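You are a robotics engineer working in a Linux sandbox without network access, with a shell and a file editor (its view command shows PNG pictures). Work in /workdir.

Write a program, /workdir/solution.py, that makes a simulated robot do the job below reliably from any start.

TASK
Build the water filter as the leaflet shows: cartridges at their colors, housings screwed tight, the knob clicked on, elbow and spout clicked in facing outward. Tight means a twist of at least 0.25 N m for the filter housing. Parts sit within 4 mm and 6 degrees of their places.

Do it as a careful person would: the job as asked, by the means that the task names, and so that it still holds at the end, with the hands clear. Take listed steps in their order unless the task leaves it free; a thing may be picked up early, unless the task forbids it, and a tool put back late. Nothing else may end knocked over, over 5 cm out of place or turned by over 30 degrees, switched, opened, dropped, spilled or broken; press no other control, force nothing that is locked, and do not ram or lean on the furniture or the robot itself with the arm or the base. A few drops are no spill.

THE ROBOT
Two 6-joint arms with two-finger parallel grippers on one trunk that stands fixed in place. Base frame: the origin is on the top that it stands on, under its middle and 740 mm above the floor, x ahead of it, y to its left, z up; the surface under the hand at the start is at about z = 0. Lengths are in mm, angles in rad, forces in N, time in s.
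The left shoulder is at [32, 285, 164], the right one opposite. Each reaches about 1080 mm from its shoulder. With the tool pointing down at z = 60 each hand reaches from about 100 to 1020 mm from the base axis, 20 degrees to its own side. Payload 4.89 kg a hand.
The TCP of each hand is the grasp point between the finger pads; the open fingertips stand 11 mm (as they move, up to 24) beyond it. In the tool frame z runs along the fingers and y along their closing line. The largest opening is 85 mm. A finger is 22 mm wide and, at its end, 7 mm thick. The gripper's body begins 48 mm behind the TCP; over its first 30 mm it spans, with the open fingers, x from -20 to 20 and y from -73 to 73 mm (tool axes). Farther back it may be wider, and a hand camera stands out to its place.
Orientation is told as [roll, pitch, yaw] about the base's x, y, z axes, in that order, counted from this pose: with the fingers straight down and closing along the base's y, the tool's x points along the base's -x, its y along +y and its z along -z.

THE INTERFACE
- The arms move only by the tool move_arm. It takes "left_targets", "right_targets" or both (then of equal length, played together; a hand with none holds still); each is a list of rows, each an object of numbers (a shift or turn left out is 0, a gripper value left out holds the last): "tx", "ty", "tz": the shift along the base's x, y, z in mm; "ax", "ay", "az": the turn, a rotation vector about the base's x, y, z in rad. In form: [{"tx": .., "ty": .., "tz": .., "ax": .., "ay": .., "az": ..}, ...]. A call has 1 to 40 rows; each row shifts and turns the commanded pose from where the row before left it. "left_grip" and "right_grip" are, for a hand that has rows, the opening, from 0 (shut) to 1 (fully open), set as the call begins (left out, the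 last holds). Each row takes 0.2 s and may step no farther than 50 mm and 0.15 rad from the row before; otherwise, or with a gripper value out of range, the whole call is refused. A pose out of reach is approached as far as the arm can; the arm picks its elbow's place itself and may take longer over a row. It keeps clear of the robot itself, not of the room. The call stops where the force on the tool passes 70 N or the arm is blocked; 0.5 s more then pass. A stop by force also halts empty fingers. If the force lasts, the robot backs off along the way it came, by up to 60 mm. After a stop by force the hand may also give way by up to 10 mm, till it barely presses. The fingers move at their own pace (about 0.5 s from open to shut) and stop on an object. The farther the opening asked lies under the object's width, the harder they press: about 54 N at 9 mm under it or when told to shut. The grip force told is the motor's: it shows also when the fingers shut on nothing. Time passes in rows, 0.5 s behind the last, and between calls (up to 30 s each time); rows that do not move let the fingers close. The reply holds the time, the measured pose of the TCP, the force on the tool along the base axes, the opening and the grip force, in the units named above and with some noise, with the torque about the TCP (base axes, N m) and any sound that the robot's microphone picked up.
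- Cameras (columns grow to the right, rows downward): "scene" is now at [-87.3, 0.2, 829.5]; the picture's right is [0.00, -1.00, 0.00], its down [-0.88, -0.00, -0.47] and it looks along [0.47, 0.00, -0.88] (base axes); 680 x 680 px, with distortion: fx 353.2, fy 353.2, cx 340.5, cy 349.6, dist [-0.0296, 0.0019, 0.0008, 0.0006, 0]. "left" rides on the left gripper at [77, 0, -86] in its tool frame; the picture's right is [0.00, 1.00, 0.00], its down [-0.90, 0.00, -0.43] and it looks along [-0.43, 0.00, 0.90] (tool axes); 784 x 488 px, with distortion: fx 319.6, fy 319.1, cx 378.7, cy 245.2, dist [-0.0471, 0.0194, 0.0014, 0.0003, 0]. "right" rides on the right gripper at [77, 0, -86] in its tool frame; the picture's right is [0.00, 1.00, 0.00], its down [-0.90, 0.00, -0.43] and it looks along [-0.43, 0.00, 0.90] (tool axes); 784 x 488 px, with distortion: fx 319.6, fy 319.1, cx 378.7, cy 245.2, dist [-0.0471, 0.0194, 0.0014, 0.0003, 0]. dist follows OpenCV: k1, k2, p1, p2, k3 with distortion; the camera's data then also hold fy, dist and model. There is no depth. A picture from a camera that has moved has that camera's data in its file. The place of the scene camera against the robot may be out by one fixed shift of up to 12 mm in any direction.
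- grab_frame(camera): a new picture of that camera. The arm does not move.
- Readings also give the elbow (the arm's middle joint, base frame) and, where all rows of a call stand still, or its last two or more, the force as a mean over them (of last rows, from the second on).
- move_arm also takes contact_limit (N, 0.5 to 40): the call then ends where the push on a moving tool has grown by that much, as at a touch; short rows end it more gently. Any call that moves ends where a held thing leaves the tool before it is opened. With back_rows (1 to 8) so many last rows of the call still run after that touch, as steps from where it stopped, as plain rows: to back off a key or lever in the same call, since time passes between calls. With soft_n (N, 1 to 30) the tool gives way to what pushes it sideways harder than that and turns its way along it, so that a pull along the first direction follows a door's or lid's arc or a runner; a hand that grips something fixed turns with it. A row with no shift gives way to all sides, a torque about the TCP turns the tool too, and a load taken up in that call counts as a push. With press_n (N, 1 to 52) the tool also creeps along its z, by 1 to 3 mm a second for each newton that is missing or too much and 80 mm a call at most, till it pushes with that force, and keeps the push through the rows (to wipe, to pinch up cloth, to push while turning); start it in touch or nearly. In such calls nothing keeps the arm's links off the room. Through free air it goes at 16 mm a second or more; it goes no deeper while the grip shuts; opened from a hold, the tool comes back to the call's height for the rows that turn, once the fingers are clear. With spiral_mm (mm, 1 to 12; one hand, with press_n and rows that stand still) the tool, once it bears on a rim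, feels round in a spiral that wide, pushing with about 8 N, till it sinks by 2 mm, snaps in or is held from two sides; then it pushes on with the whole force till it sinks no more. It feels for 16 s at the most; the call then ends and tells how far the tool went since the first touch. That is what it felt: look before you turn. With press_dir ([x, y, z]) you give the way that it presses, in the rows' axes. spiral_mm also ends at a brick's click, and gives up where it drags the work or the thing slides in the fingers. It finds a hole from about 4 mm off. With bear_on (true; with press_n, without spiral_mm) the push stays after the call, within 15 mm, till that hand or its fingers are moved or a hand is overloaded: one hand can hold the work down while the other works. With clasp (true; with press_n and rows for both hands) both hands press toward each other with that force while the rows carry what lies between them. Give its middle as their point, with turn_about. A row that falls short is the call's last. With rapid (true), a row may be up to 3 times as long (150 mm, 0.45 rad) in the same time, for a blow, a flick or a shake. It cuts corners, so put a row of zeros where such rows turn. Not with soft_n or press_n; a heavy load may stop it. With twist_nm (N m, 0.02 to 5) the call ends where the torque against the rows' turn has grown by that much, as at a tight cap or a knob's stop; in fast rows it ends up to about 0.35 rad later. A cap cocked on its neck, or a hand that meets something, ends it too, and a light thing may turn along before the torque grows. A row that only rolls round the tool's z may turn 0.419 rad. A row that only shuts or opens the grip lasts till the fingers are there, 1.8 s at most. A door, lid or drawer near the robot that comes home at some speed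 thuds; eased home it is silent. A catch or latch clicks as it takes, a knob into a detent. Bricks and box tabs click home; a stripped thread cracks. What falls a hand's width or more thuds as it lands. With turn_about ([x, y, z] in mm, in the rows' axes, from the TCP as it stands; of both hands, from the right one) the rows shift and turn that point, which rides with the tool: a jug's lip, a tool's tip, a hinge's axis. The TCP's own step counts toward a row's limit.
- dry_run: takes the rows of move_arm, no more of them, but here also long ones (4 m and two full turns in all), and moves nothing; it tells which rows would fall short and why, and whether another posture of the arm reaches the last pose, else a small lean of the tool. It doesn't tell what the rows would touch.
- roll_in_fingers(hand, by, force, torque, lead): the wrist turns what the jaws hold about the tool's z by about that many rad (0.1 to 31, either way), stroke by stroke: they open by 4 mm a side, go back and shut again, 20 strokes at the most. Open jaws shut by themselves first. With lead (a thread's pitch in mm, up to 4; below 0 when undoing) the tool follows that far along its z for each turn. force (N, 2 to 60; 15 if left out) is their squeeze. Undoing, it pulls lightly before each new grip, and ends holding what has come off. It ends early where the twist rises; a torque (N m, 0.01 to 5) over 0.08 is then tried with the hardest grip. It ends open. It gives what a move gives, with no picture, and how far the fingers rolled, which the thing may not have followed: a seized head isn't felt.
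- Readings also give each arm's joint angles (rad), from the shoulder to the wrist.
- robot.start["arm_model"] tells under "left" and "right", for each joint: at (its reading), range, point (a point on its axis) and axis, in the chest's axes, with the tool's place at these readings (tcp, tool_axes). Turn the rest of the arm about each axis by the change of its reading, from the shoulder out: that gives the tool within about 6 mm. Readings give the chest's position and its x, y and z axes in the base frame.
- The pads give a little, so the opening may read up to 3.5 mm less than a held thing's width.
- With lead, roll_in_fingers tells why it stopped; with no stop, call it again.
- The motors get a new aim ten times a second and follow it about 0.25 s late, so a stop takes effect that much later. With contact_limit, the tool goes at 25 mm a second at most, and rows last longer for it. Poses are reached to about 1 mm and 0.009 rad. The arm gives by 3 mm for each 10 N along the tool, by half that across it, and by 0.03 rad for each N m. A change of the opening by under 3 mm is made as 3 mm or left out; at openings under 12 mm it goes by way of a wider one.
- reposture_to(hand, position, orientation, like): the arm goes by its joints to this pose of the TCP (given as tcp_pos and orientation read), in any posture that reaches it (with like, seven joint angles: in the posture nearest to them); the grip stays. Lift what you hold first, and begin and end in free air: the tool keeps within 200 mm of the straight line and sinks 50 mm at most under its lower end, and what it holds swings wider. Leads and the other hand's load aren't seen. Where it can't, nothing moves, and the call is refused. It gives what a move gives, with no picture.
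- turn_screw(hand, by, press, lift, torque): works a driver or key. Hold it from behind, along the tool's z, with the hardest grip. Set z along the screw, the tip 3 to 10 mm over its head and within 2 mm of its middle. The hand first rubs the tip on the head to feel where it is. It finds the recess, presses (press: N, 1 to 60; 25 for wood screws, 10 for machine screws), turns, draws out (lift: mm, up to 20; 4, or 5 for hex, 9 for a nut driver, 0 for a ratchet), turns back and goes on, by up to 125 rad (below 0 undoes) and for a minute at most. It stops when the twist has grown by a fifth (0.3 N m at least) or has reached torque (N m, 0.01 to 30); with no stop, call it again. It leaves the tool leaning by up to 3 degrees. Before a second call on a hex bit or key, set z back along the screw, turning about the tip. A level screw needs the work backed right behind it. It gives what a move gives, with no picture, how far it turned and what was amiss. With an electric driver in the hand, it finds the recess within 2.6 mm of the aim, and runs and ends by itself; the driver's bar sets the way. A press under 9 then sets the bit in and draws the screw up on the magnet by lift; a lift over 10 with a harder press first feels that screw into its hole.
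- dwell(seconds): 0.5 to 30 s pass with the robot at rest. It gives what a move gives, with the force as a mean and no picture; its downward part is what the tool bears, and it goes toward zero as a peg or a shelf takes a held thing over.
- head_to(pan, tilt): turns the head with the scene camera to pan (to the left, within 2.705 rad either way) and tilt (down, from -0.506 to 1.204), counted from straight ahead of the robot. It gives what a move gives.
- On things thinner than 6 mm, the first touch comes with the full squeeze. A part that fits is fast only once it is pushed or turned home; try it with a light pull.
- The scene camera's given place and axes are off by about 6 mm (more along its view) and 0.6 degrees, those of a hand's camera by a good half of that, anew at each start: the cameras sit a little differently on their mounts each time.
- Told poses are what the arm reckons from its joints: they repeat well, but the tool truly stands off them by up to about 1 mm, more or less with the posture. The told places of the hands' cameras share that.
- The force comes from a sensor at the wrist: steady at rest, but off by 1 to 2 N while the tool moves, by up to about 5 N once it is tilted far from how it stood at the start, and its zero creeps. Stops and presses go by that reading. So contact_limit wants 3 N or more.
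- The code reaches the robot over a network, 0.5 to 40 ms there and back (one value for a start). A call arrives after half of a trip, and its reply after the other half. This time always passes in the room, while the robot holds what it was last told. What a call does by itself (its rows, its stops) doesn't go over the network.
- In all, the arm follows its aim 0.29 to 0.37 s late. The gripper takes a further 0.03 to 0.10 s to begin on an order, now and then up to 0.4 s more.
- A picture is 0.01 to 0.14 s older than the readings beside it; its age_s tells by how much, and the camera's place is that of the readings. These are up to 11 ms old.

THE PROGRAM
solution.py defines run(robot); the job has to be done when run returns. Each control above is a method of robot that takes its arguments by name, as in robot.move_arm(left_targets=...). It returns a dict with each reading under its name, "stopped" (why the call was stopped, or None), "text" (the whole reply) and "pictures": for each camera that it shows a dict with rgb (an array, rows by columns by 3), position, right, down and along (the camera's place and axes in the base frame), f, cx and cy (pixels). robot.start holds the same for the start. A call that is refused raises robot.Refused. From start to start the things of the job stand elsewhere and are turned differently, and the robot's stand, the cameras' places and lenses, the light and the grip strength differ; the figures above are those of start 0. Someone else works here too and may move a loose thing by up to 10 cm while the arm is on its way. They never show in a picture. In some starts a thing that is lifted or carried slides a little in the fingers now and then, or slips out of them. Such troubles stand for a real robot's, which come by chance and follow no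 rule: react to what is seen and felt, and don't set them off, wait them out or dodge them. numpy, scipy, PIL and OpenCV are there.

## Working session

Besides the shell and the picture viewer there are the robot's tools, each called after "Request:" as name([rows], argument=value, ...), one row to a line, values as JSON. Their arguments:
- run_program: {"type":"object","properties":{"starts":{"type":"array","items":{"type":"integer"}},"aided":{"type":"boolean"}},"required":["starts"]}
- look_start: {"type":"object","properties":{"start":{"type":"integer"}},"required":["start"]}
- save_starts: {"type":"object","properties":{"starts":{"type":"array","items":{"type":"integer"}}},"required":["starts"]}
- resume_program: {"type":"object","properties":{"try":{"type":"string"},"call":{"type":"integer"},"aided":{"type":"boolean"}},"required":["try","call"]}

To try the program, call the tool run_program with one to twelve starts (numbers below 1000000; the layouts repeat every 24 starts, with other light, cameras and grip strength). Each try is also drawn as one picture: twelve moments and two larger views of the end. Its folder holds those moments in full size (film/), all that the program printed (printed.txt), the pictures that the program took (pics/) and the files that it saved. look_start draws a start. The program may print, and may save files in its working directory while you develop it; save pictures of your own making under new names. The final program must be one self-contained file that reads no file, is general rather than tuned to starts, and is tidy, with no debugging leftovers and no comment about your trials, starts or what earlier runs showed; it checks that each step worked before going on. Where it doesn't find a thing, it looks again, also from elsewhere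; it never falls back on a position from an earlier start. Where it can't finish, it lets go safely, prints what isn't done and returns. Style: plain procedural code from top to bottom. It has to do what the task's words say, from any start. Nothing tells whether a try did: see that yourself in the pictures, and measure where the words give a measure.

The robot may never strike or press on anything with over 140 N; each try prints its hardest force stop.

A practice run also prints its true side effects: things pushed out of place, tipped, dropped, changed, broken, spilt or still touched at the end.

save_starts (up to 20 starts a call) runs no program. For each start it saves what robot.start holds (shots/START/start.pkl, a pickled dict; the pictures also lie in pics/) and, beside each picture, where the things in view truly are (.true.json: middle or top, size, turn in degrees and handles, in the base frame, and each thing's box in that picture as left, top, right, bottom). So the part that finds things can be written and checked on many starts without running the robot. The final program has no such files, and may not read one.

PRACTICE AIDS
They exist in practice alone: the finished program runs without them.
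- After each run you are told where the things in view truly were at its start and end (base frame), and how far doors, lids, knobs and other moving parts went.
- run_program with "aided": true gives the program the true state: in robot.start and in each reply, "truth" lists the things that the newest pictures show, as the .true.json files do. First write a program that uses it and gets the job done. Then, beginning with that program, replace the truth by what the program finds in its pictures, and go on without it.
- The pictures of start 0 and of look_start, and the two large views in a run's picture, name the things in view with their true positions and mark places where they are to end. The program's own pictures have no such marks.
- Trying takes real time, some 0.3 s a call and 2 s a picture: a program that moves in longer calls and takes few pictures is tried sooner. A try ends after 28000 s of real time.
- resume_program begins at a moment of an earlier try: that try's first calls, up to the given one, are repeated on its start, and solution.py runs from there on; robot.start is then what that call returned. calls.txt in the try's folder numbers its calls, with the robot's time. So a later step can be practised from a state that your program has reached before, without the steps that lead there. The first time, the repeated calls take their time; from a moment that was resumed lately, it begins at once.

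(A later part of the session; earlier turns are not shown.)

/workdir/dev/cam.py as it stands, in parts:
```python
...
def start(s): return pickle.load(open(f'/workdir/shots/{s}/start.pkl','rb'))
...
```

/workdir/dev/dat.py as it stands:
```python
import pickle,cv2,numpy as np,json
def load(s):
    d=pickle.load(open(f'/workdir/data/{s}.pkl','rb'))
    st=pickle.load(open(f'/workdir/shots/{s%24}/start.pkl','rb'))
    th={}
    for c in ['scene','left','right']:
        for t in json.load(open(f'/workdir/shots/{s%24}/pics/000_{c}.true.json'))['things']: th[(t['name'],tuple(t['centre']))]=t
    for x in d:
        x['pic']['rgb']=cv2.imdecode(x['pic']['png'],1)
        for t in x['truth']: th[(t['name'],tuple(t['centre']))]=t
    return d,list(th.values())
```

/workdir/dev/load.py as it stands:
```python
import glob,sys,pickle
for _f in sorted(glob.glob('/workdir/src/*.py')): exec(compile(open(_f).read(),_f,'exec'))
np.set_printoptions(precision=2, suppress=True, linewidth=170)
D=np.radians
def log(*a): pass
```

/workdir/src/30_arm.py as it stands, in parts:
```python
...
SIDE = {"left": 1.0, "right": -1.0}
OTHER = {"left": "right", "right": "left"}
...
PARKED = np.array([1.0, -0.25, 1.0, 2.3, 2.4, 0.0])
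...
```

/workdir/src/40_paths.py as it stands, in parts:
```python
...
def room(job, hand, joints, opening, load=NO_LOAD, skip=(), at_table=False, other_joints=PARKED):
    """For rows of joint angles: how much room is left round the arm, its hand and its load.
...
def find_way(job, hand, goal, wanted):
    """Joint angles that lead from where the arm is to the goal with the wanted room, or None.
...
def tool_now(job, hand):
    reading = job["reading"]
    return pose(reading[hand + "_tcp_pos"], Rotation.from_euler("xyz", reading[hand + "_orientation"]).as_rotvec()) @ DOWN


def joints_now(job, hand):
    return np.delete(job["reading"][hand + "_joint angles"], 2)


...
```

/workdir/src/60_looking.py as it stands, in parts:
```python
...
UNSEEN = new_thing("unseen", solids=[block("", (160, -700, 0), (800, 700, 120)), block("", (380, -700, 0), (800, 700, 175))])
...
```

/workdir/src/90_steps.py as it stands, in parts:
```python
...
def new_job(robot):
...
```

```bash
cd /workdir && for s in 4 7 8 6 45; do echo "--- $s"; grep -E "== step|inspect|truth|TROUBLE" runs/041_start$s/log.txt | awk '/truth/{t=$0;next} /inspect/{print substr(t,6,200); print; next} {print}' | sed 's/  */ /g' | cut -c1-200; done | head -120
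```

```text
--- 4
 33 == step ring [1.64 0.75 0. ]
 truth ring [249.0, -94.0, 43.0] tilt 18 yaw 166.0
 58 inspect ring [0.65 0.69 0.64] [-0.72 -0.5 -0.06 0.03 -0.04 0. ] [ 1.19 0.09 13.14 -17.09 20.71 6.17] [ 2.16 0.59 15.94 7.4 18.9 2.78]
 truth ring [249.0, -94.0, 43.0] tilt 18 yaw 166.0
 61 inspect ring [0.67 0.66 0.66] [-0.06 0.91 0.11 0.02 0.02 0. ] [ -0.09 -0.45 11.09 23.04 -12.69 1.24] [-0.36 -0.57 11.05 14.17 10.88 -1.91]
 truth ring [249.0, -94.0, 43.0] tilt 19 yaw 165.0
 74 inspect ring [0.65 0.72 0.67] [ 0.21 0.81 0.02 -0.06 0.01 0. ] [ 0.12 -0.26 11. 26.32 -10.34 -0.58] [-0.02 -2. 15.18 18.23 7.6 5.84]
 truth ring [249.0, -94.0, 43.0] tilt 19 yaw 165.0
 77 inspect ring [0.38 0.65 0.65] [ 0.13 2.14 0.06 -0.03 0.04 -0. ] [-0.46 0.23 8.35 -8.46 15.03 -0.32] [-0.46 0.25 8.28 -8.46 15.01 -0.71]
 truth ring [248.0, -94.0, 33.0] tilt 0 yaw 168.0
 91 inspect ring [0.86 0.7 0.67] [-0.25 -1.12 -0.34 0.1 0.01 0. ] [-0.32 -2.11 2.88 5.15 -0.83 6.44] [-0.33 -2.67 4.47 5.06 -0.88 6.76]
 91 == step ring [ 1.42 -1.93 0. ]
 truth ring [312.0, -29.0, 43.0] tilt 20 yaw -139.0
 122 inspect ring [0.62 0.7 0.74] [ 0.44 -0.47 0.13 -0.01 0.02 0. ] [ -0.59 -0.07 11.77 -5.3 -22.83 -2.29] [ -2.04 0.55 15.89 -6.25 -22.71 8.31]
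 truth ring [312.0, -29.0, 43.0] tilt 20 yaw -139.0
 125 inspect ring [0.56 0.7 0.71] [ 0.44 1.86 -0.28 -0.04 0.05 0. ] [-0.32 -0.14 10.7 7.42 17.52 0.31] [-0.32 -0.11 10.6 7.3 17.76 -0.35]
 truth ring [311.0, -29.0, 43.0] tilt 18 yaw -144.0
 135 inspect ring [0.56 0.56 0.57] [ 0.52 0.97 0.31 0.03 0.01 -0. ] [ 0.14 -0.73 12.59 21.62 -9.54 -0.67] [ 0.24 -1.95 15.68 21.86 3.71 5.84]
 truth ring [311.0, -29.0, 43.0] tilt 18 yaw -144.0
 138 inspect ring [0.51 0.73 0.73] [ 0.38 2.4 -0.21 -0.04 0.05 0. ] [-0.55 0.28 9.86 1.71 17.3 -0.59] [-0.55 0.25 9.99 1.66 17.33 -0.46]
 truth ring [310.0, -28.0, 33.0] tilt 0 yaw -141.0
 152 inspect ring [0.84 0.74 0.74] [-0.44 -1.12 -0.25 0.12 0. 0. ] [-0.5 -0.87 -0.46 5.34 -0.35 3.55] [-0.48 -2.57 4.37 6.12 0.02 -7.72]
 152 == step ring [2.97 1.18 0. ]
 162 TROUBLE something is in the way of the ring -0.175]
--- 7
 33 == step ring [-0.51 -1.73 0. ]
 truth ring [213.0, -78.0, 33.0] tilt 0 yaw -162.0
 61 inspect ring [0.86 0.71 0.76] [ 1.14 0.29 -0.1 0.07 0.06 -0. ] [ 0.82 0.55 -1.41 2.18 2.29 0.04] [ 2.06 -0.33 3.2 2.8 1.59 9.4 ]
 61 == step ring [-2.39 -0.26 0. ]
 truth ring [303.0, -72.0, 42.0] tilt 15 yaw -160.0
 95 inspect ring [0.54 0.62 0.62] [-0.65 -1.7 -0.06 0.02 -0.06 -0. ] [ 0.62 0.04 9.55 -4.11 -14.95 -1.52] [ 0.71 0.2 9.99 -4.5 -14.45 1.8 ]
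 truth ring [303.0, -72.0, 42.0] tilt 15 yaw -160.0
 98 inspect ring [0.56 0.64 0.67] [ 0.09 1.64 -0.07 -0.03 0.05 -0. ] [-0.62 -0.21 9.51 -0.01 15.3 -1.17] [-0.63 -1.49 13.18 0.74 15.25 3.99]
 truth ring [303.0, -73.0, 33.0] tilt 0 yaw -160.0
 104 inspect ring [0.85 0.71 0.71] [0.3 0.08 0.08 0.15 0.01 0. ] [ 0.27 -1.7 4.82 1.95 -0.51 7.35] [ 0.25 -2.37 6.6 1.87 -0.5 6.87]
 104 == step ring [ 2.16 -2.36 0. ]
 114 TROUBLE something is in the way of the ring 0.524]
--- 8
 33 == step ring [ 1.55 -0.91 0. ]
 truth ring [355.0, 32.0, 42.0] tilt 16 yaw -6.0
 65 inspect ring [0.34 0.65 0.65] [ 1.06 2.12 0.14 -0.08 -0.05 -0. ] [ 0.18 -0.46 8.25 -14.01 -6.78 0.01] [ 0.17 -0.47 8.28 -14. -6.85 -0.4 ]
 truth ring [355.0, 32.0, 42.0] tilt 16 yaw -6.0
 68 inspect ring [0.56 0.71 0.7 ] [ 0.27 1.87 -0.09 -0.03 0.05 0. ] [-0.68 -0.06 9.12 1.81 14.63 -0.12] [-0.68 -0.3 9.82 1.61 14.59 -0.91]
 truth ring [354.0, 33.0, 33.0] tilt 0 yaw -7.0
 74 inspect ring [0.83 0.72 0.72] [-0.91 -0.02 0.07 0.18 -0.02 0. ] [-0.92 0.17 -0.5 3.12 -0.69 1.28] [-0.91 0.28 -0.77 3.3 -0.66 1.06]
 74 == step ring [2.19 0.98 0. ]
 89 TROUBLE the ring is not where it was rce: 0.1
 105 == step ring [-1.69 2.72 0. ]
 truth ring [213.0, -79.0, 44.0] tilt 25 yaw 35.0
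 139 inspect ring [0.46 0.54 0.53] [ 0.13 -0.11 0.05 -0.01 0.02 0. ] [ -2.96 1.03 17.18 -1.97 -18.87 2.72] [ -3.12 1.01 17.6 0.13 -18.26 -4.62]
 truth ring [213.0, -79.0, 44.0] tilt 25 yaw 35.0
 142 inspect ring [0.49 0.62 0.63] [-0.33 -0.84 0.04 0.03 0. 0. ] [ 0.47 0.05 11.55 7.51 23.48 -0.84] [ 0.46 0.33 12.38 8.31 23.32 2.6 ]
 truth ring [214.0, -81.0, 43.0] tilt 20 yaw 34.0
 154 inspect ring [0.42 0.64 0.65] [-0.03 -0.61 0.09 0.02 -0.04 -0. ] [ 0.12 0.4 11.15 12. 15.61 -2.66] [ 0.13 0.27 10.78 12.31 15.4 -0.75]
 truth ring [214.0, -81.0, 43.0] tilt 20 yaw 34.0
 157 inspect ring [0.47 0.73 0.75] [ 0.85 1.94 -0.26 -0.04 0.06 0. ] [-0.06 0.12 10.57 1.15 18.88 1.17] [-0.05 0.1 10.64 1.26 18.88 2.16]
 truth ring [214.0, -80.0, 43.0] tilt 21 yaw 37.0
 168 inspect ring [0.32 0.6 0.61] [ 0.21 0.86 -0.11 -0.05 0. 0. ] [-0.05 -0.11 10.48 -6.17 19.32 -0.94] [-0.06 -0.1 10.5 -6.15 19.33 -0.33]
 truth ring [214.0, -80.0, 43.0] tilt 21 yaw 37.0
 171 inspect ring [0.45 0.7 0.7 ] [ 0.97 1.66 -0.29 -0.06 0.05 -0. ] [-0.14 -0.19 10.71 -0.67 19.78 -3.99] [-0.14 -0.21 10.8 -0.05 19.89 -0.14]
 truth ring [213.0, -80.0, 43.0] tilt 21 yaw 37.0
 181 inspect ring [0.53 0.61 0.61] [ 1.68 2.37 0.02 -0.03 0.06 0. ] [-0.14 -0.28 10.79 -1.38 19.84 -0.07] [-0.14 -0.27 10.76 -1.21 19.85 0.92]
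 truth ring [213.0, -80.0, 43.0] tilt 21 yaw 37.0
 184 inspect ring [0.5 0.65 0.64] [ 1.32 1.86 -0.26 -0.08 0.05 0. ] [-0.16 -0.23 10.6 -1.04 19.42 -4.17] [-0.15 -0.25 10.64 -0.25 19.43 0.57]
 197 TROUBLE a ring does not lie flat : 0.0
--- 6
 33 == step ring [-0.38 1.76 0. ]
 truth ring [157.0, -177.0, 33.0] tilt 0 yaw 69.0
 62 inspect ring [0.82 0.75 0.77] [ 0.75 0.17 0.11 -0.09 -0.04 -0. ] [ 0.99 -0.07 -0.97 -3.94 -1.86 4.09] [-0.72 1.02 4.99 -3.25 -2.04 -6.88]
 62 == step ring [-0.62 -2.32 0. ]
 truth ring [243.0, -200.0, 44.0] tilt 23 yaw 80.0
 93 inspect ring [0.42 0.6 0.61] [ 0.51 0.04 -0.14 -0.04 0.06 -0. ] [ -0.15 0.25 11.03 -10.42 -20.54 3.85] [ -0.2 0.19 11.25 -10.08 -20.61 0.41]
 truth ring [243.0, -200.0, 44.0] tilt 23 yaw 80.0
 96 inspect ring [0.4 0.65 0.65] [-0.1 1.2 0.05 -0.01 0.01 -0. ] [ 0.14 -0.22 11.33 0.36 23.31 0.5 ] [ 0.14 -0.22 11.34 1.06 23.28 3.82]
 truth ring [243.0, -196.0, 33.0] tilt 0 yaw 82.0
 108 inspect ring [0.83 0.75 0.76] [-0.84 -0.62 -0.27 0.16 0.01 0. ] [-0.83 -1.04 1.35 5.25 -0.63 5.8 ] [-0.81 -1.4 2.27 5.3 -0.81 6.21]
 108 == step ring [2.68 1.75 0. ]
 truth ring [332.0, -219.0, 44.0] tilt 26 yaw 48.0
 155 inspect ring [0.4 0.66 0.66] [-0.91 1.25 0.14 0.01 0.03 -0. ] [ 0.69 -0.19 11.41 -5.89 23.97 4.62] [ 1.15 -0.89 13.69 -5.28 24.23 7.69]
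 truth ring [332.0, -219.0, 44.0] tilt 26 yaw 48.0
 159 inspect ring [0.39 0.63 0.63] [-0.62 0.37 0.16 -0.01 -0.01 0. ] [ 0.56 0.24 9.84 -0.31 25.09 -1.26] [ 0.56 0.1 10.22 0.44 25.21 2.1 ]
 truth ring [329.0, -220.0, 43.0] tilt 18 yaw 45.0
 170 inspect ring [0.7 0.71 0.71] [0.09 2.02 0.14 0.02 0.03 0. ] [-0.43 0.64 8.48 8.88 14.89 -3.83] [-0.41 0.83 7.97 9.59 14.23 -1.45]
 truth ring [329.0, -220.0, 43.0] tilt 18 yaw 45.0
 173 inspect ring [0.42 0.72 0.74] [ 0.33 2.41 -0.17 -0.05 0.06 0. ] [-0.57 -0.43 10.78 -0.85 16.85 1.77] [-0.56 0.05 9.4 -0.25 16.89 5.6 ]
 truth ring [329.0, -220.0, 43.0] tilt 19 yaw 45.0
 182 inspect ring [0.29 0.65 0.65] [ 0.22 0.9 0.2 -0.01 0.02 -0. ] [ 0.1 0.23 8.9 -18.15 0.37 -2.36] [ 0.09 0.23 8.93 -18.09 1.29 3.26]
 truth ring [329.0, -220.0, 43.0] tilt 19 yaw 45.0
 185 inspect ring [0.49 0.72 0.72] [ 0.46 -2.56 -0.19 0.04 0.05 -0. ] [-0.48 -0.49 9.15 -1.62 17.29 -1.98] [-0.47 0.01 10.56 -2.15 17.54 -4.74]
 truth ring [329.0, -220.0, 33.0] tilt 0 yaw 48.0
 194 inspect ring [0.8 0.77 0.72] [ 0.84 0.06 -0.22 -0.15 0.04 0. ] [ 0.82 -0.26 -0.99 -4.53 1.02 3.78] [ 0.77 1.47 3.51 -3.59 0.82 6.07]
--- 45
 33 == step ring [-1.78 0.27 0. ]
 truth ring [188.0, -119.0, 43.0] tilt 22 yaw -153.0
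 65 inspect ring [0.5 0.66 0.66] [-1.45 -0.34 -0.11 -0.02 0.01 -0. ] [ 0.27 0. 11.14 -22.07 -0.04 -1.18] [ 0.48 0.09 11.74 -22.01 0.33 0.75]
 truth ring [188.0, -119.0, 43.0] tilt 22 yaw -153.0
 68 inspect ring [0.59 0.63 0.63] [-0.54 0.15 0.33 0.04 -0.05 0. ] [ 0.07 -0.29 11.41 -1.22 21.96 -2.47] [ 0.07 -0.32 11.47 -0.61 22.05 0.76]
 truth ring [189.0, -119.0, 43.0] tilt 20 yaw -151.0
 79 inspect ring [0.45 0.58 0.6 ] [-0.45 0.44 0.04 -0.03 -0.05 0. ] [-0.2 -0.19 10.64 -2.02 20.47 0.58] [-0.18 -0.2 10.66 -2.18 20.47 -0.17]
 truth ring [189.0, -119.0, 43.0] tilt 20 yaw -151.0
 82 inspect ring [0.48 0.62 0.62] [-0.57 0.39 0.28 0.02 -0.06 0. ] [-0.3 -0.3 11.13 -0.75 20.63 -3.2 ] [-0.28 -0.3 11.17 -0.24 20.78 -0.14]
 truth ring [188.0, -119.0, 43.0] tilt 19 yaw -150.0
 93 inspect ring [0.46 0.61 0.61] [-0.35 0.25 0.17 -0.01 -0.08 0. ] [-0.17 -0.29 10.67 -5.17 18.7 -2.15] [-0.17 -0.27 10.62 -4.98 18.77 -1.33]
 truth ring [188.0, -119.0, 43.0] tilt 19 yaw -150.0
 96 inspect ring [0.47 0.64 0.65] [-0.32 0.92 0.1 -0.01 -0.05 0. ] [-0.38 -0.29 10.84 0.38 19.36 0.18] [-0.39 -0.45 11.36 0.7 19.34 2.75]
 truth ring [188.0, -118.0, 33.0] tilt 0 yaw -151.0
 108 inspect ring [0.82 0.71 0.71] [ 0.28 -0.99 -0.22 0.1 -0. -0. ] [ 0.29 -2.21 3.49 4.2 0.45 5.88] [ 0.32 -2.81 5.16 4.42 1.45 -7.05]
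 108 == step ring [ 1.54 -1.84 0. ]
 truth ring [276.0, -137.0, 33.0] tilt 0 yaw 153.0
 136 inspect ring [0.75 0.73 0.71] [-0.77 0.53 -0.23 0.07 0.02 -0. ] [-0.17 -0.78 3.7 4.66 1.01 4.95] [-0.15 -0.85 3.88 4.29 1.27 4.59]
 136 == step ring [2.7 1.72 0. ]
 truth ring [366.0, -157.0, 44.0] tilt 28 yaw -147.0
 190 inspect ring [0.39 0.69 0.69] [ 1.18 0.29 -0.2 0.01 0.04 -0. ] [ 0.14 -0.76 11.27 26.43 0.81 3.25] [ 0.18 -0.72 11.18 26.35 1.8 -1.17]
 truth ring [366.0, -157.0, 44.0] tilt 28 yaw -147.0
 193 inspect ring [0.45 0.64 0.64] [-0.39 0.14 -0.12 -0.05 -0.01 -0. ] [ 0.89 0.18 11.18 1.15 27.52 3.34] [ 0.89 0.19 11.18 1.47 27.48 4.48]
 truth ring [364.0, -158.0, 43.0] tilt 18 yaw -154.0
 205 inspect ring [0.35 0.59 0.6 ] [ 0.2 1.81 -0.07 -0.07 0.01 0. ] [ -0.24 -0.22 9.52 -10.55 13.76 -0.64] [ -0.24 -0.25 9.62 -10.7 13.71 -1.57]
 truth ring [364.0, -158.0, 43.0] tilt 18 yaw -154.0
 209 inspect ring [0.59 0.67 0.67] [ 0.76 1.78 -0.15 -0.05 0.05 0. ] [-0.32 -0.06 9.4 0.36 17.28 -1.44] [-0.31 -0.07 9.4 0.7 17.3 0.89]
```

```bash
cd /workdir && awk '$1>=60 && $1<=110' runs/041_start45/log.txt | grep -E "feel|truth" | uniq -f1 | cut -c1-150; echo;  awk '$1>=135 && $1<=200' runs/041_start8/log.txt | grep -E "feel|truth" | uniq -f1| cut -c1-150; echo; awk '$1>=55 && $1<=155' runs/041_start4/log.txt | grep -E "feel|truth" | uniq -f1| cut -c1-150; awk '$1>=85 && $1<=92' runs/041_start8/log.txt | cut -c1-150; cat dev/mont.py; ls runs/041_start8/pics | tr '\n' ' '
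```

```text
  65       truth ring [188.0, -119.0, 43.0] tilt 22 yaw -153.0
  72   feel [-0.17 -0.03 -0.35] [-0.7, -0.2, -0.2] 
  76   feel [0.43 0.07 0.96] [0.5, 0.6, 4.7] 
  79       truth ring [189.0, -119.0, 43.0] tilt 20 yaw -151.0
  86   feel [-0.13 -0.12 -0.15] [-0.2, 0.2, -0.5] 
  90   feel [ 0.27 -0.02  2.06] [1.8, 1.7, 6.1] 
  93       truth ring [188.0, -119.0, 43.0] tilt 19 yaw -150.0
 101   feel [-0.11  0.07  0.45] [-0.7, 0.3, -0.1] 
 105   feel [-0.11 -0.03 -0.54] [-0.5, -0.2, -0.1] 
 108       truth ring [188.0, -118.0, 33.0] tilt 0 yaw -151.0

 139       truth ring [213.0, -79.0, 44.0] tilt 25 yaw 35.0
 146   feel [ 0.26 -0.07  0.55] [0.0, 0.8, 0.3] 
 151   feel [ 0.86 -0.27 14.96] [0.8, -0.5, 0.8] stopped in row 21 (left hand): the force
 154       truth ring [214.0, -81.0, 43.0] tilt 20 yaw 34.0
 161   feel [ 0.27 -0.6   0.15] [0.6, -0.1, -0.9] 
 165   feel [ 0.67 -0.8   1.66] [0.0, -2.4, 5.2] 
 168       truth ring [214.0, -80.0, 43.0] tilt 21 yaw 37.0
 174   feel [ 0.24 -0.28 -0.45] [-0.1, 0.3, -0.7] 
 178   feel [ 0.74 -0.88  0.76] [2.0, -2.5, 3.4] 
 181       truth ring [213.0, -80.0, 43.0] tilt 21 yaw 37.0
 188   feel [ 0.16  0.13 -0.35] [0.0, 0.3, -0.3] 
 195   feel [ 0.76 -0.57  0.96] [2.3, -2.4, 1.6] 

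  58       truth ring [249.0, -94.0, 43.0] tilt 18 yaw 166.0
  67   feel [ 0.38 -0.5  -0.05] [0.4, -0.7, 0.3] 
  71   feel [ 0.08 -1.1  10.86] [-0.1, -3.0, 0.9] stopped in row 24 (left hand): the force
  74       truth ring [249.0, -94.0, 43.0] tilt 19 yaw 165.0
  83   feel [-0.29  0.11 -0.45] [0.0, -0.7, 0.2] 
  88   feel [ 0.11 -0.89 -0.34] [-0.2, -0.4, -0.1] 
  91       truth ring [248.0, -94.0, 33.0] tilt 0 yaw 168.0
  98   feel [-0.64 -0.03  3.83] [0.0, -0.3, 0.7] stopped in row 31 (left hand): the force
 104       truth ring [248.0, -94.0, 33.0] tilt 0 yaw 168.0
 111   feel [-0.3   0.16  0.62] [0.1, -0.9, -0.2] 
 112       truth ring [248.0, -94.0, 33.0] tilt 0 yaw 168.0
 122       truth ring [312.0, -29.0, 43.0] tilt 20 yaw -139.0
 128   feel [ 0.06 -0.18  0.35] [-0.3, -0.4, 0.3] 
 132   feel [-0.34  0.62 10.36] [-1.0, -0.1, 1.7] stopped in row 25 (left hand): the force
 135       truth ring [311.0, -29.0, 43.0] tilt 18 yaw -144.0
 144   feel [ 0.25 -0.11 -1.15] [-0.6, -0.5, 0.9] 
 149   feel [0.15 0.19 0.16] [-0.3, -0.4, 0.3] 
 152       truth ring [310.0, -28.0, 33.0] tilt 0 yaw -141.0
  85 fetch ring left [ 165.34 -315.18   12.  ] lie [ 0.  0. -1.] merit 7.0
  88       truth ring [354.0, 33.0, 33.0] tilt 0 yaw -7.0
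  89   base [126. 182.] [149. 364.] [ 1.54 -0.71  0.41  0.21 -0.3   4.13]
  89   locate ring True 0.9 713 0.81
  89   locate ring False -0.72 557 0.04
  89 TROUBLE the ring is not where it was rce: 0.1
import sys,pickle,cv2,numpy as np
# usage: mont.py out cols scale rot180 files...
out,cols,scale,rot=sys.argv[1],int(sys.argv[2]),float(sys.argv[3]),int(sys.argv[4])
ims=[]
for f in sys.argv[5:]:
    im=pickle.load(open(f,'rb'))['pic']['rgb'][:,:,::-1].copy() if f.endswith('.pkl') else cv2.imread(f)
    if rot: im=im[::-1,::-1].copy()
    im=cv2.resize(im,None,fx=scale,fy=scale,interpolation=cv2.INTER_CUBIC if scale>1 else cv2.INTER_AREA)
    cv2.putText(im,f.split('/')[-1],(5,18),0,0.55,(0,255,255),1)
    ims.append(im)
H=max(i.shape[0] for i in ims);W=max(i.shape[1] for i in ims)
ims=[cv2.copyMakeBorder(i,0,H-i.shape[0],0,W-i.shape[1],0) for i in ims]
while len(ims)%cols: ims.append(np.zeros_like(ims[0]))
cv2.imwrite('/workdir/view/'+out+'.png',np.vstack([np.hstack(ims[i:i+cols]) for i in range(0,len(ims),cols)]))
000_left.json 000_left.png 000_right.json 000_right.png 000_scene.json 000_scene.png 005_scene.json 005_scene.png 008_left.json 008_left.png 010_left.json 010_left.png 013_left.json 013_left.png 017_right.json 017_right.png 020_right.json 020_right.png 022_right.json 022_right.png 025_right.json 025_right.png 027_right.json 027_right.png 030_right.json 030_right.png 032_right.json 032_right.png 037_left.json 037_left.png 039_left.json 039_left.png 042_left.json 042_left.png 044_left.json 044_left.png 049_left.json 049_left.png 050_scene.json 050_scene.png 058_left.json 058_left.png 064_left.json 064_left.png 071_left.json 071_left.png 077_left.json 077_left.png 082_left.json 082_left.png 086_left.json 086_left.png 093_left.json 093_left.png 097_left.json 097_left.png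 098_scene.json 098_scene.png 110_left.json 110_left.png 111_scene.json 111_scene.png 114_scene.json 114_scene.png 116_left.json 116_left.png 119_left.json 119_left.png 121_left.json 121_left.png 125_right.json 125_right.png 127_right.json 127_right.png 129_right.json 129_right.png 134_left.json 134_left.png 135_scene.json 135_scene.png 144_left.json 144_left.png 149_left.json 149_left.png 155_left.json 155_left.png 160_left.json 160_left.png 166_left.json 166_left.png 169_left.json 169_left.png 182_left.json 182_left.png 186_left.json 186_left.png 198_left.json 198_left.png 201_left.json 201_left.png 212_left.json 212_left.png 215_left.json 215_left.png 232_scene.json 232_scene.png 234_left.json 234_left.png 236_left.json 236_left.png 238_left.json 238_left.png 242_right.json 242_right.png 244_right.json 244_right.png 246_right.json 246_right.png 
```

Request:
save_starts(starts=[21,45,69,93,100,101,102,103,104,105,106,107,108,109,110,111,112,113,114,115])

```text
shots/21: start.pkl, pics/000_scene.true.json, pics/000_right.true.json, pics/000_left.true.json
shots/45: start.pkl, pics/000_scene.true.json, pics/000_right.true.json, pics/000_left.true.json
shots/69: start.pkl, pics/000_scene.true.json, pics/000_right.true.json, pics/000_left.true.json
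shots/93: start.pkl, pics/000_scene.true.json, pics/000_right.true.json, pics/000_left.true.json
shots/100: start.pkl, pics/000_scene.true.json, pics/000_right.true.json, pics/000_left.true.json
shots/101: start.pkl, pics/000_scene.true.json, pics/000_right.true.json, pics/000_left.true.json
shots/102: start.pkl, pics/000_scene.true.json, pics/000_right.true.json, pics/000_left.true.json
shots/103: start.pkl, pics/000_scene.true.json, pics/000_right.true.json, pics/000_left.true.json
shots/104: start.pkl, pics/000_scene.true.json, pics/000_right.true.json, pics/000_left.true.json
shots/105: start.pkl, pics/000_scene.true.json, pics/000_right.true.json, pics/000_left.true.json
shots/106: start.pkl, pics/000_scene.true.json, pics/000_right.true.json, pics/000_left.true.json
shots/107: start.pkl, pics/000_scene.true.json, pics/000_right.true.json, pics/000_left.true.json
shots/108: start.pkl, pics/000_scene.true.json, pics/000_right.true.json, pics/000_left.true.json
shots/109: start.pkl, pics/000_scene.true.json, pics/000_right.true.json, pics/000_left.true.json
shots/110: start.pkl, pics/000_scene.true.json, pics/000_right.true.json, pics/000_left.true.json
shots/111: start.pkl, pics/000_scene.true.json, pics/000_right.true.json, pics/000_left.true.json
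shots/112: start.pkl, pics/000_scene.true.json, pics/000_right.true.json, pics/000_left.true.json
shots/113: start.pkl, pics/000_scene.true.json, pics/000_right.true.json, pics/000_left.true.json
shots/114: start.pkl, pics/000_scene.true.json, pics/000_right.true.json, pics/000_left.true.json
shots/115: start.pkl, pics/000_scene.true.json, pics/000_right.true.json, pics/000_left.true.json
```

```bash
cd /workdir && ls shots | tr '\n' ' '; cat > dev/q3.py <<'E'
exec(open('/workdir/dev/vlib.py').read())
import os
class R: pass
for s in sorted(map(int,os.listdir('/workdir/shots'))) if len(sys.argv)<2 else map(int,sys.argv[1:]):
    r=R();r.start=pickle.load(open('/workdir/shots/%d/start.pkl'%s,'rb'));job=new_job(r);job['things']=[UNSEEN];out=[]
    for hand in sorted(SIDE, key=lambda hand: -SIDE[hand] * tool_now(job, hand)[1, 3]):
        j=joints_now(job,hand);ok=next((w for w in (28,14,5) if find_way(job,hand,PARKED,w) is not None),None)
        out.append('%s %s room %.0f ok %s'%(hand[0],tool_now(job,hand)[:3,3].round(),room(job,hand,j[None],85,other_joints=joints_now(job,OTHER[hand]))[0],ok))
        job['reading']=dict(job['reading']);job['reading'][hand+'_joint angles']=np.insert(PARKED,2,0)
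    print(s,' | '.join(out))
E
python3 dev/q3.py
```

```text
0 1 10 100 101 102 103 104 105 106 107 108 109 11 110 111 112 113 114 115 12 13 14 15 16 17 18 19 2 20 21 22 23 3 4 45 5 6 69 7 8 9 93 0 r [ 660. -325.  300.] room 19 ok 28 | l [529. 186. 337.] room 32 ok 28
1 r [ 434. -431.  340.] room -131 ok 28 | l [561.   9. 302.] room 32 ok 28
2 l [546. 376. 308.] room -25 ok 28 | r [ 531. -181.  338.] room 32 ok 28
3 r [ 639. -393.  314.] room -24 ok 28 | l [522. 206. 353.] room 32 ok 28
4 r [ 588. -362.  262.] room 1 ok 28 | l [547. 124. 290.] room 32 ok 28
5 l [438. 405. 355.] room -98 ok 28 | r [475.   6. 271.] room 32 ok 28
6 r [ 394. -453.  316.] room -160 ok 28 | l [385. -54. 337.] room 32 ok 28
7 r [ 637. -483.  263.] room -107 ok 28 | l [628.  78. 262.] room -20 ok 28
8 r [ 612. -407.  256.] room -45 ok 28 | l [558. 215. 254.] room 27 ok 28
9 l [489. 275. 314.] room 32 ok 28 | r [ 604. -258.  292.] room 10 ok 28
10 l [517. 307. 254.] room 32 ok 28 | r [ 536. -165.  357.] room 32 ok 28
11 l [582. 412. 286.] room -57 ok 28 | r [ 551. -104.  306.] room 32 ok 28
12 l [586. 432. 263.] room -77 ok 28 | r [558. -60. 268.] room 31 ok 28
13 r [ 518. -407.  292.] room -71 ok 28 | l [474.  21. 286.] room 32 ok 28
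14 l [600. 314. 253.] room -12 ok 28 | r [ 513. -226.  350.] room 32 ok 28
15 r [ 481. -289.  358.] room 32 ok 28 | l [557.  67. 341.] room 32 ok 28
16 r [ 494. -449.  344.] room -124 ok 28 | l [553.  95. 317.] room 32 ok 28
17 r [ 569. -302.  261.] room 20 ok 28 | l [527. 192. 310.] room 32 ok 28
18 r [ 502. -249.  306.] room 32 ok 28 | l [520. 211. 332.] room 32 ok 28
19 l [552. 329. 282.] room 32 ok 28 | r [ 549. -114.  342.] room 32 ok 28
20 l [580. 325. 256.] room 8 ok 28 | r [ 591. -127.  268.] room -2 ok 28
21 r [ 348. -750.  259.] room -164 ok None | l [558.  56. 317.] room 32 ok 28
22 r [ 673. -388.  301.] room -13 ok 28 | l [602. 162. 252.] room -14 ok 28
23 l [521. 312. 346.] room 32 ok 28 | r [ 549. -113.  312.] room 32 ok 28
45 r [ 467. -418.  339.] room -102 ok 28 | l [475.   5. 283.] room 32 ok 28
69 r [ 606. -503.  332.] room -130 ok 28 | l [560.  32. 318.] room 32 ok 28
93 r [ 558. -541.  264.] room -159 ok 28 | l [559.  50. 304.] room 32 ok 28
100 r [ 546. -300.  251.] room 32 ok 28 | l [535. 167. 317.] room 32 ok 28
101 l [582. 536. 342.] room -153 ok 28 | r [475.  -2. 278.] room 32 ok 28
102 r [ 149. -788.  258.] room -164 ok None | l [388. -10. 344.] room 32 ok 28
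103 r [ 516. -442.  352.] room -109 ok 28 | l [558.  53. 348.] room 32 ok 28
104 r [ 615. -265.  259.] room -23 ok 28 | l [548. 123. 329.] room 32 ok 28
105 r [ 558. -259.  308.] room 32 ok 28 | l [554. 242. 280.] room 32 ok 28
106 l [611. 337. 302.] room 20 ok 28 | r [ 541. -150.  272.] room 32 ok 28
107 l [488. 344. 283.] room 6 ok 28 | r [469. -76. 360.] room 32 ok 28
108 l [578. 405. 319.] room -51 ok 28 | r [556. -72. 287.] room 32 ok 28
109 r [ 524. -428.  286.] room -92 ok 28 | l [558.  46. 290.] room 32 ok 28
110 l [542. 244. 311.] room 32 ok 28 | r [ 594. -176.  315.] room 32 ok 28
111 r [ 563. -369.  293.] room -12 ok 28 | l [552.  98. 332.] room 32 ok 28
112 r [ 518. -440.  282.] room -108 ok 28 | l [556.  78. 275.] room 32 ok 28
113 r [ 495. -262.  288.] room 32 ok 28 | l [467.  88. 349.] room 32 ok 28
114 r [ 629. -417.  252.] room -51 ok 28 | l [541. 148. 342.] room 32 ok 28
115 l [618. 433. 323.] room -69 ok 28 | r [468. -83. 342.] room 32 ok 28
```

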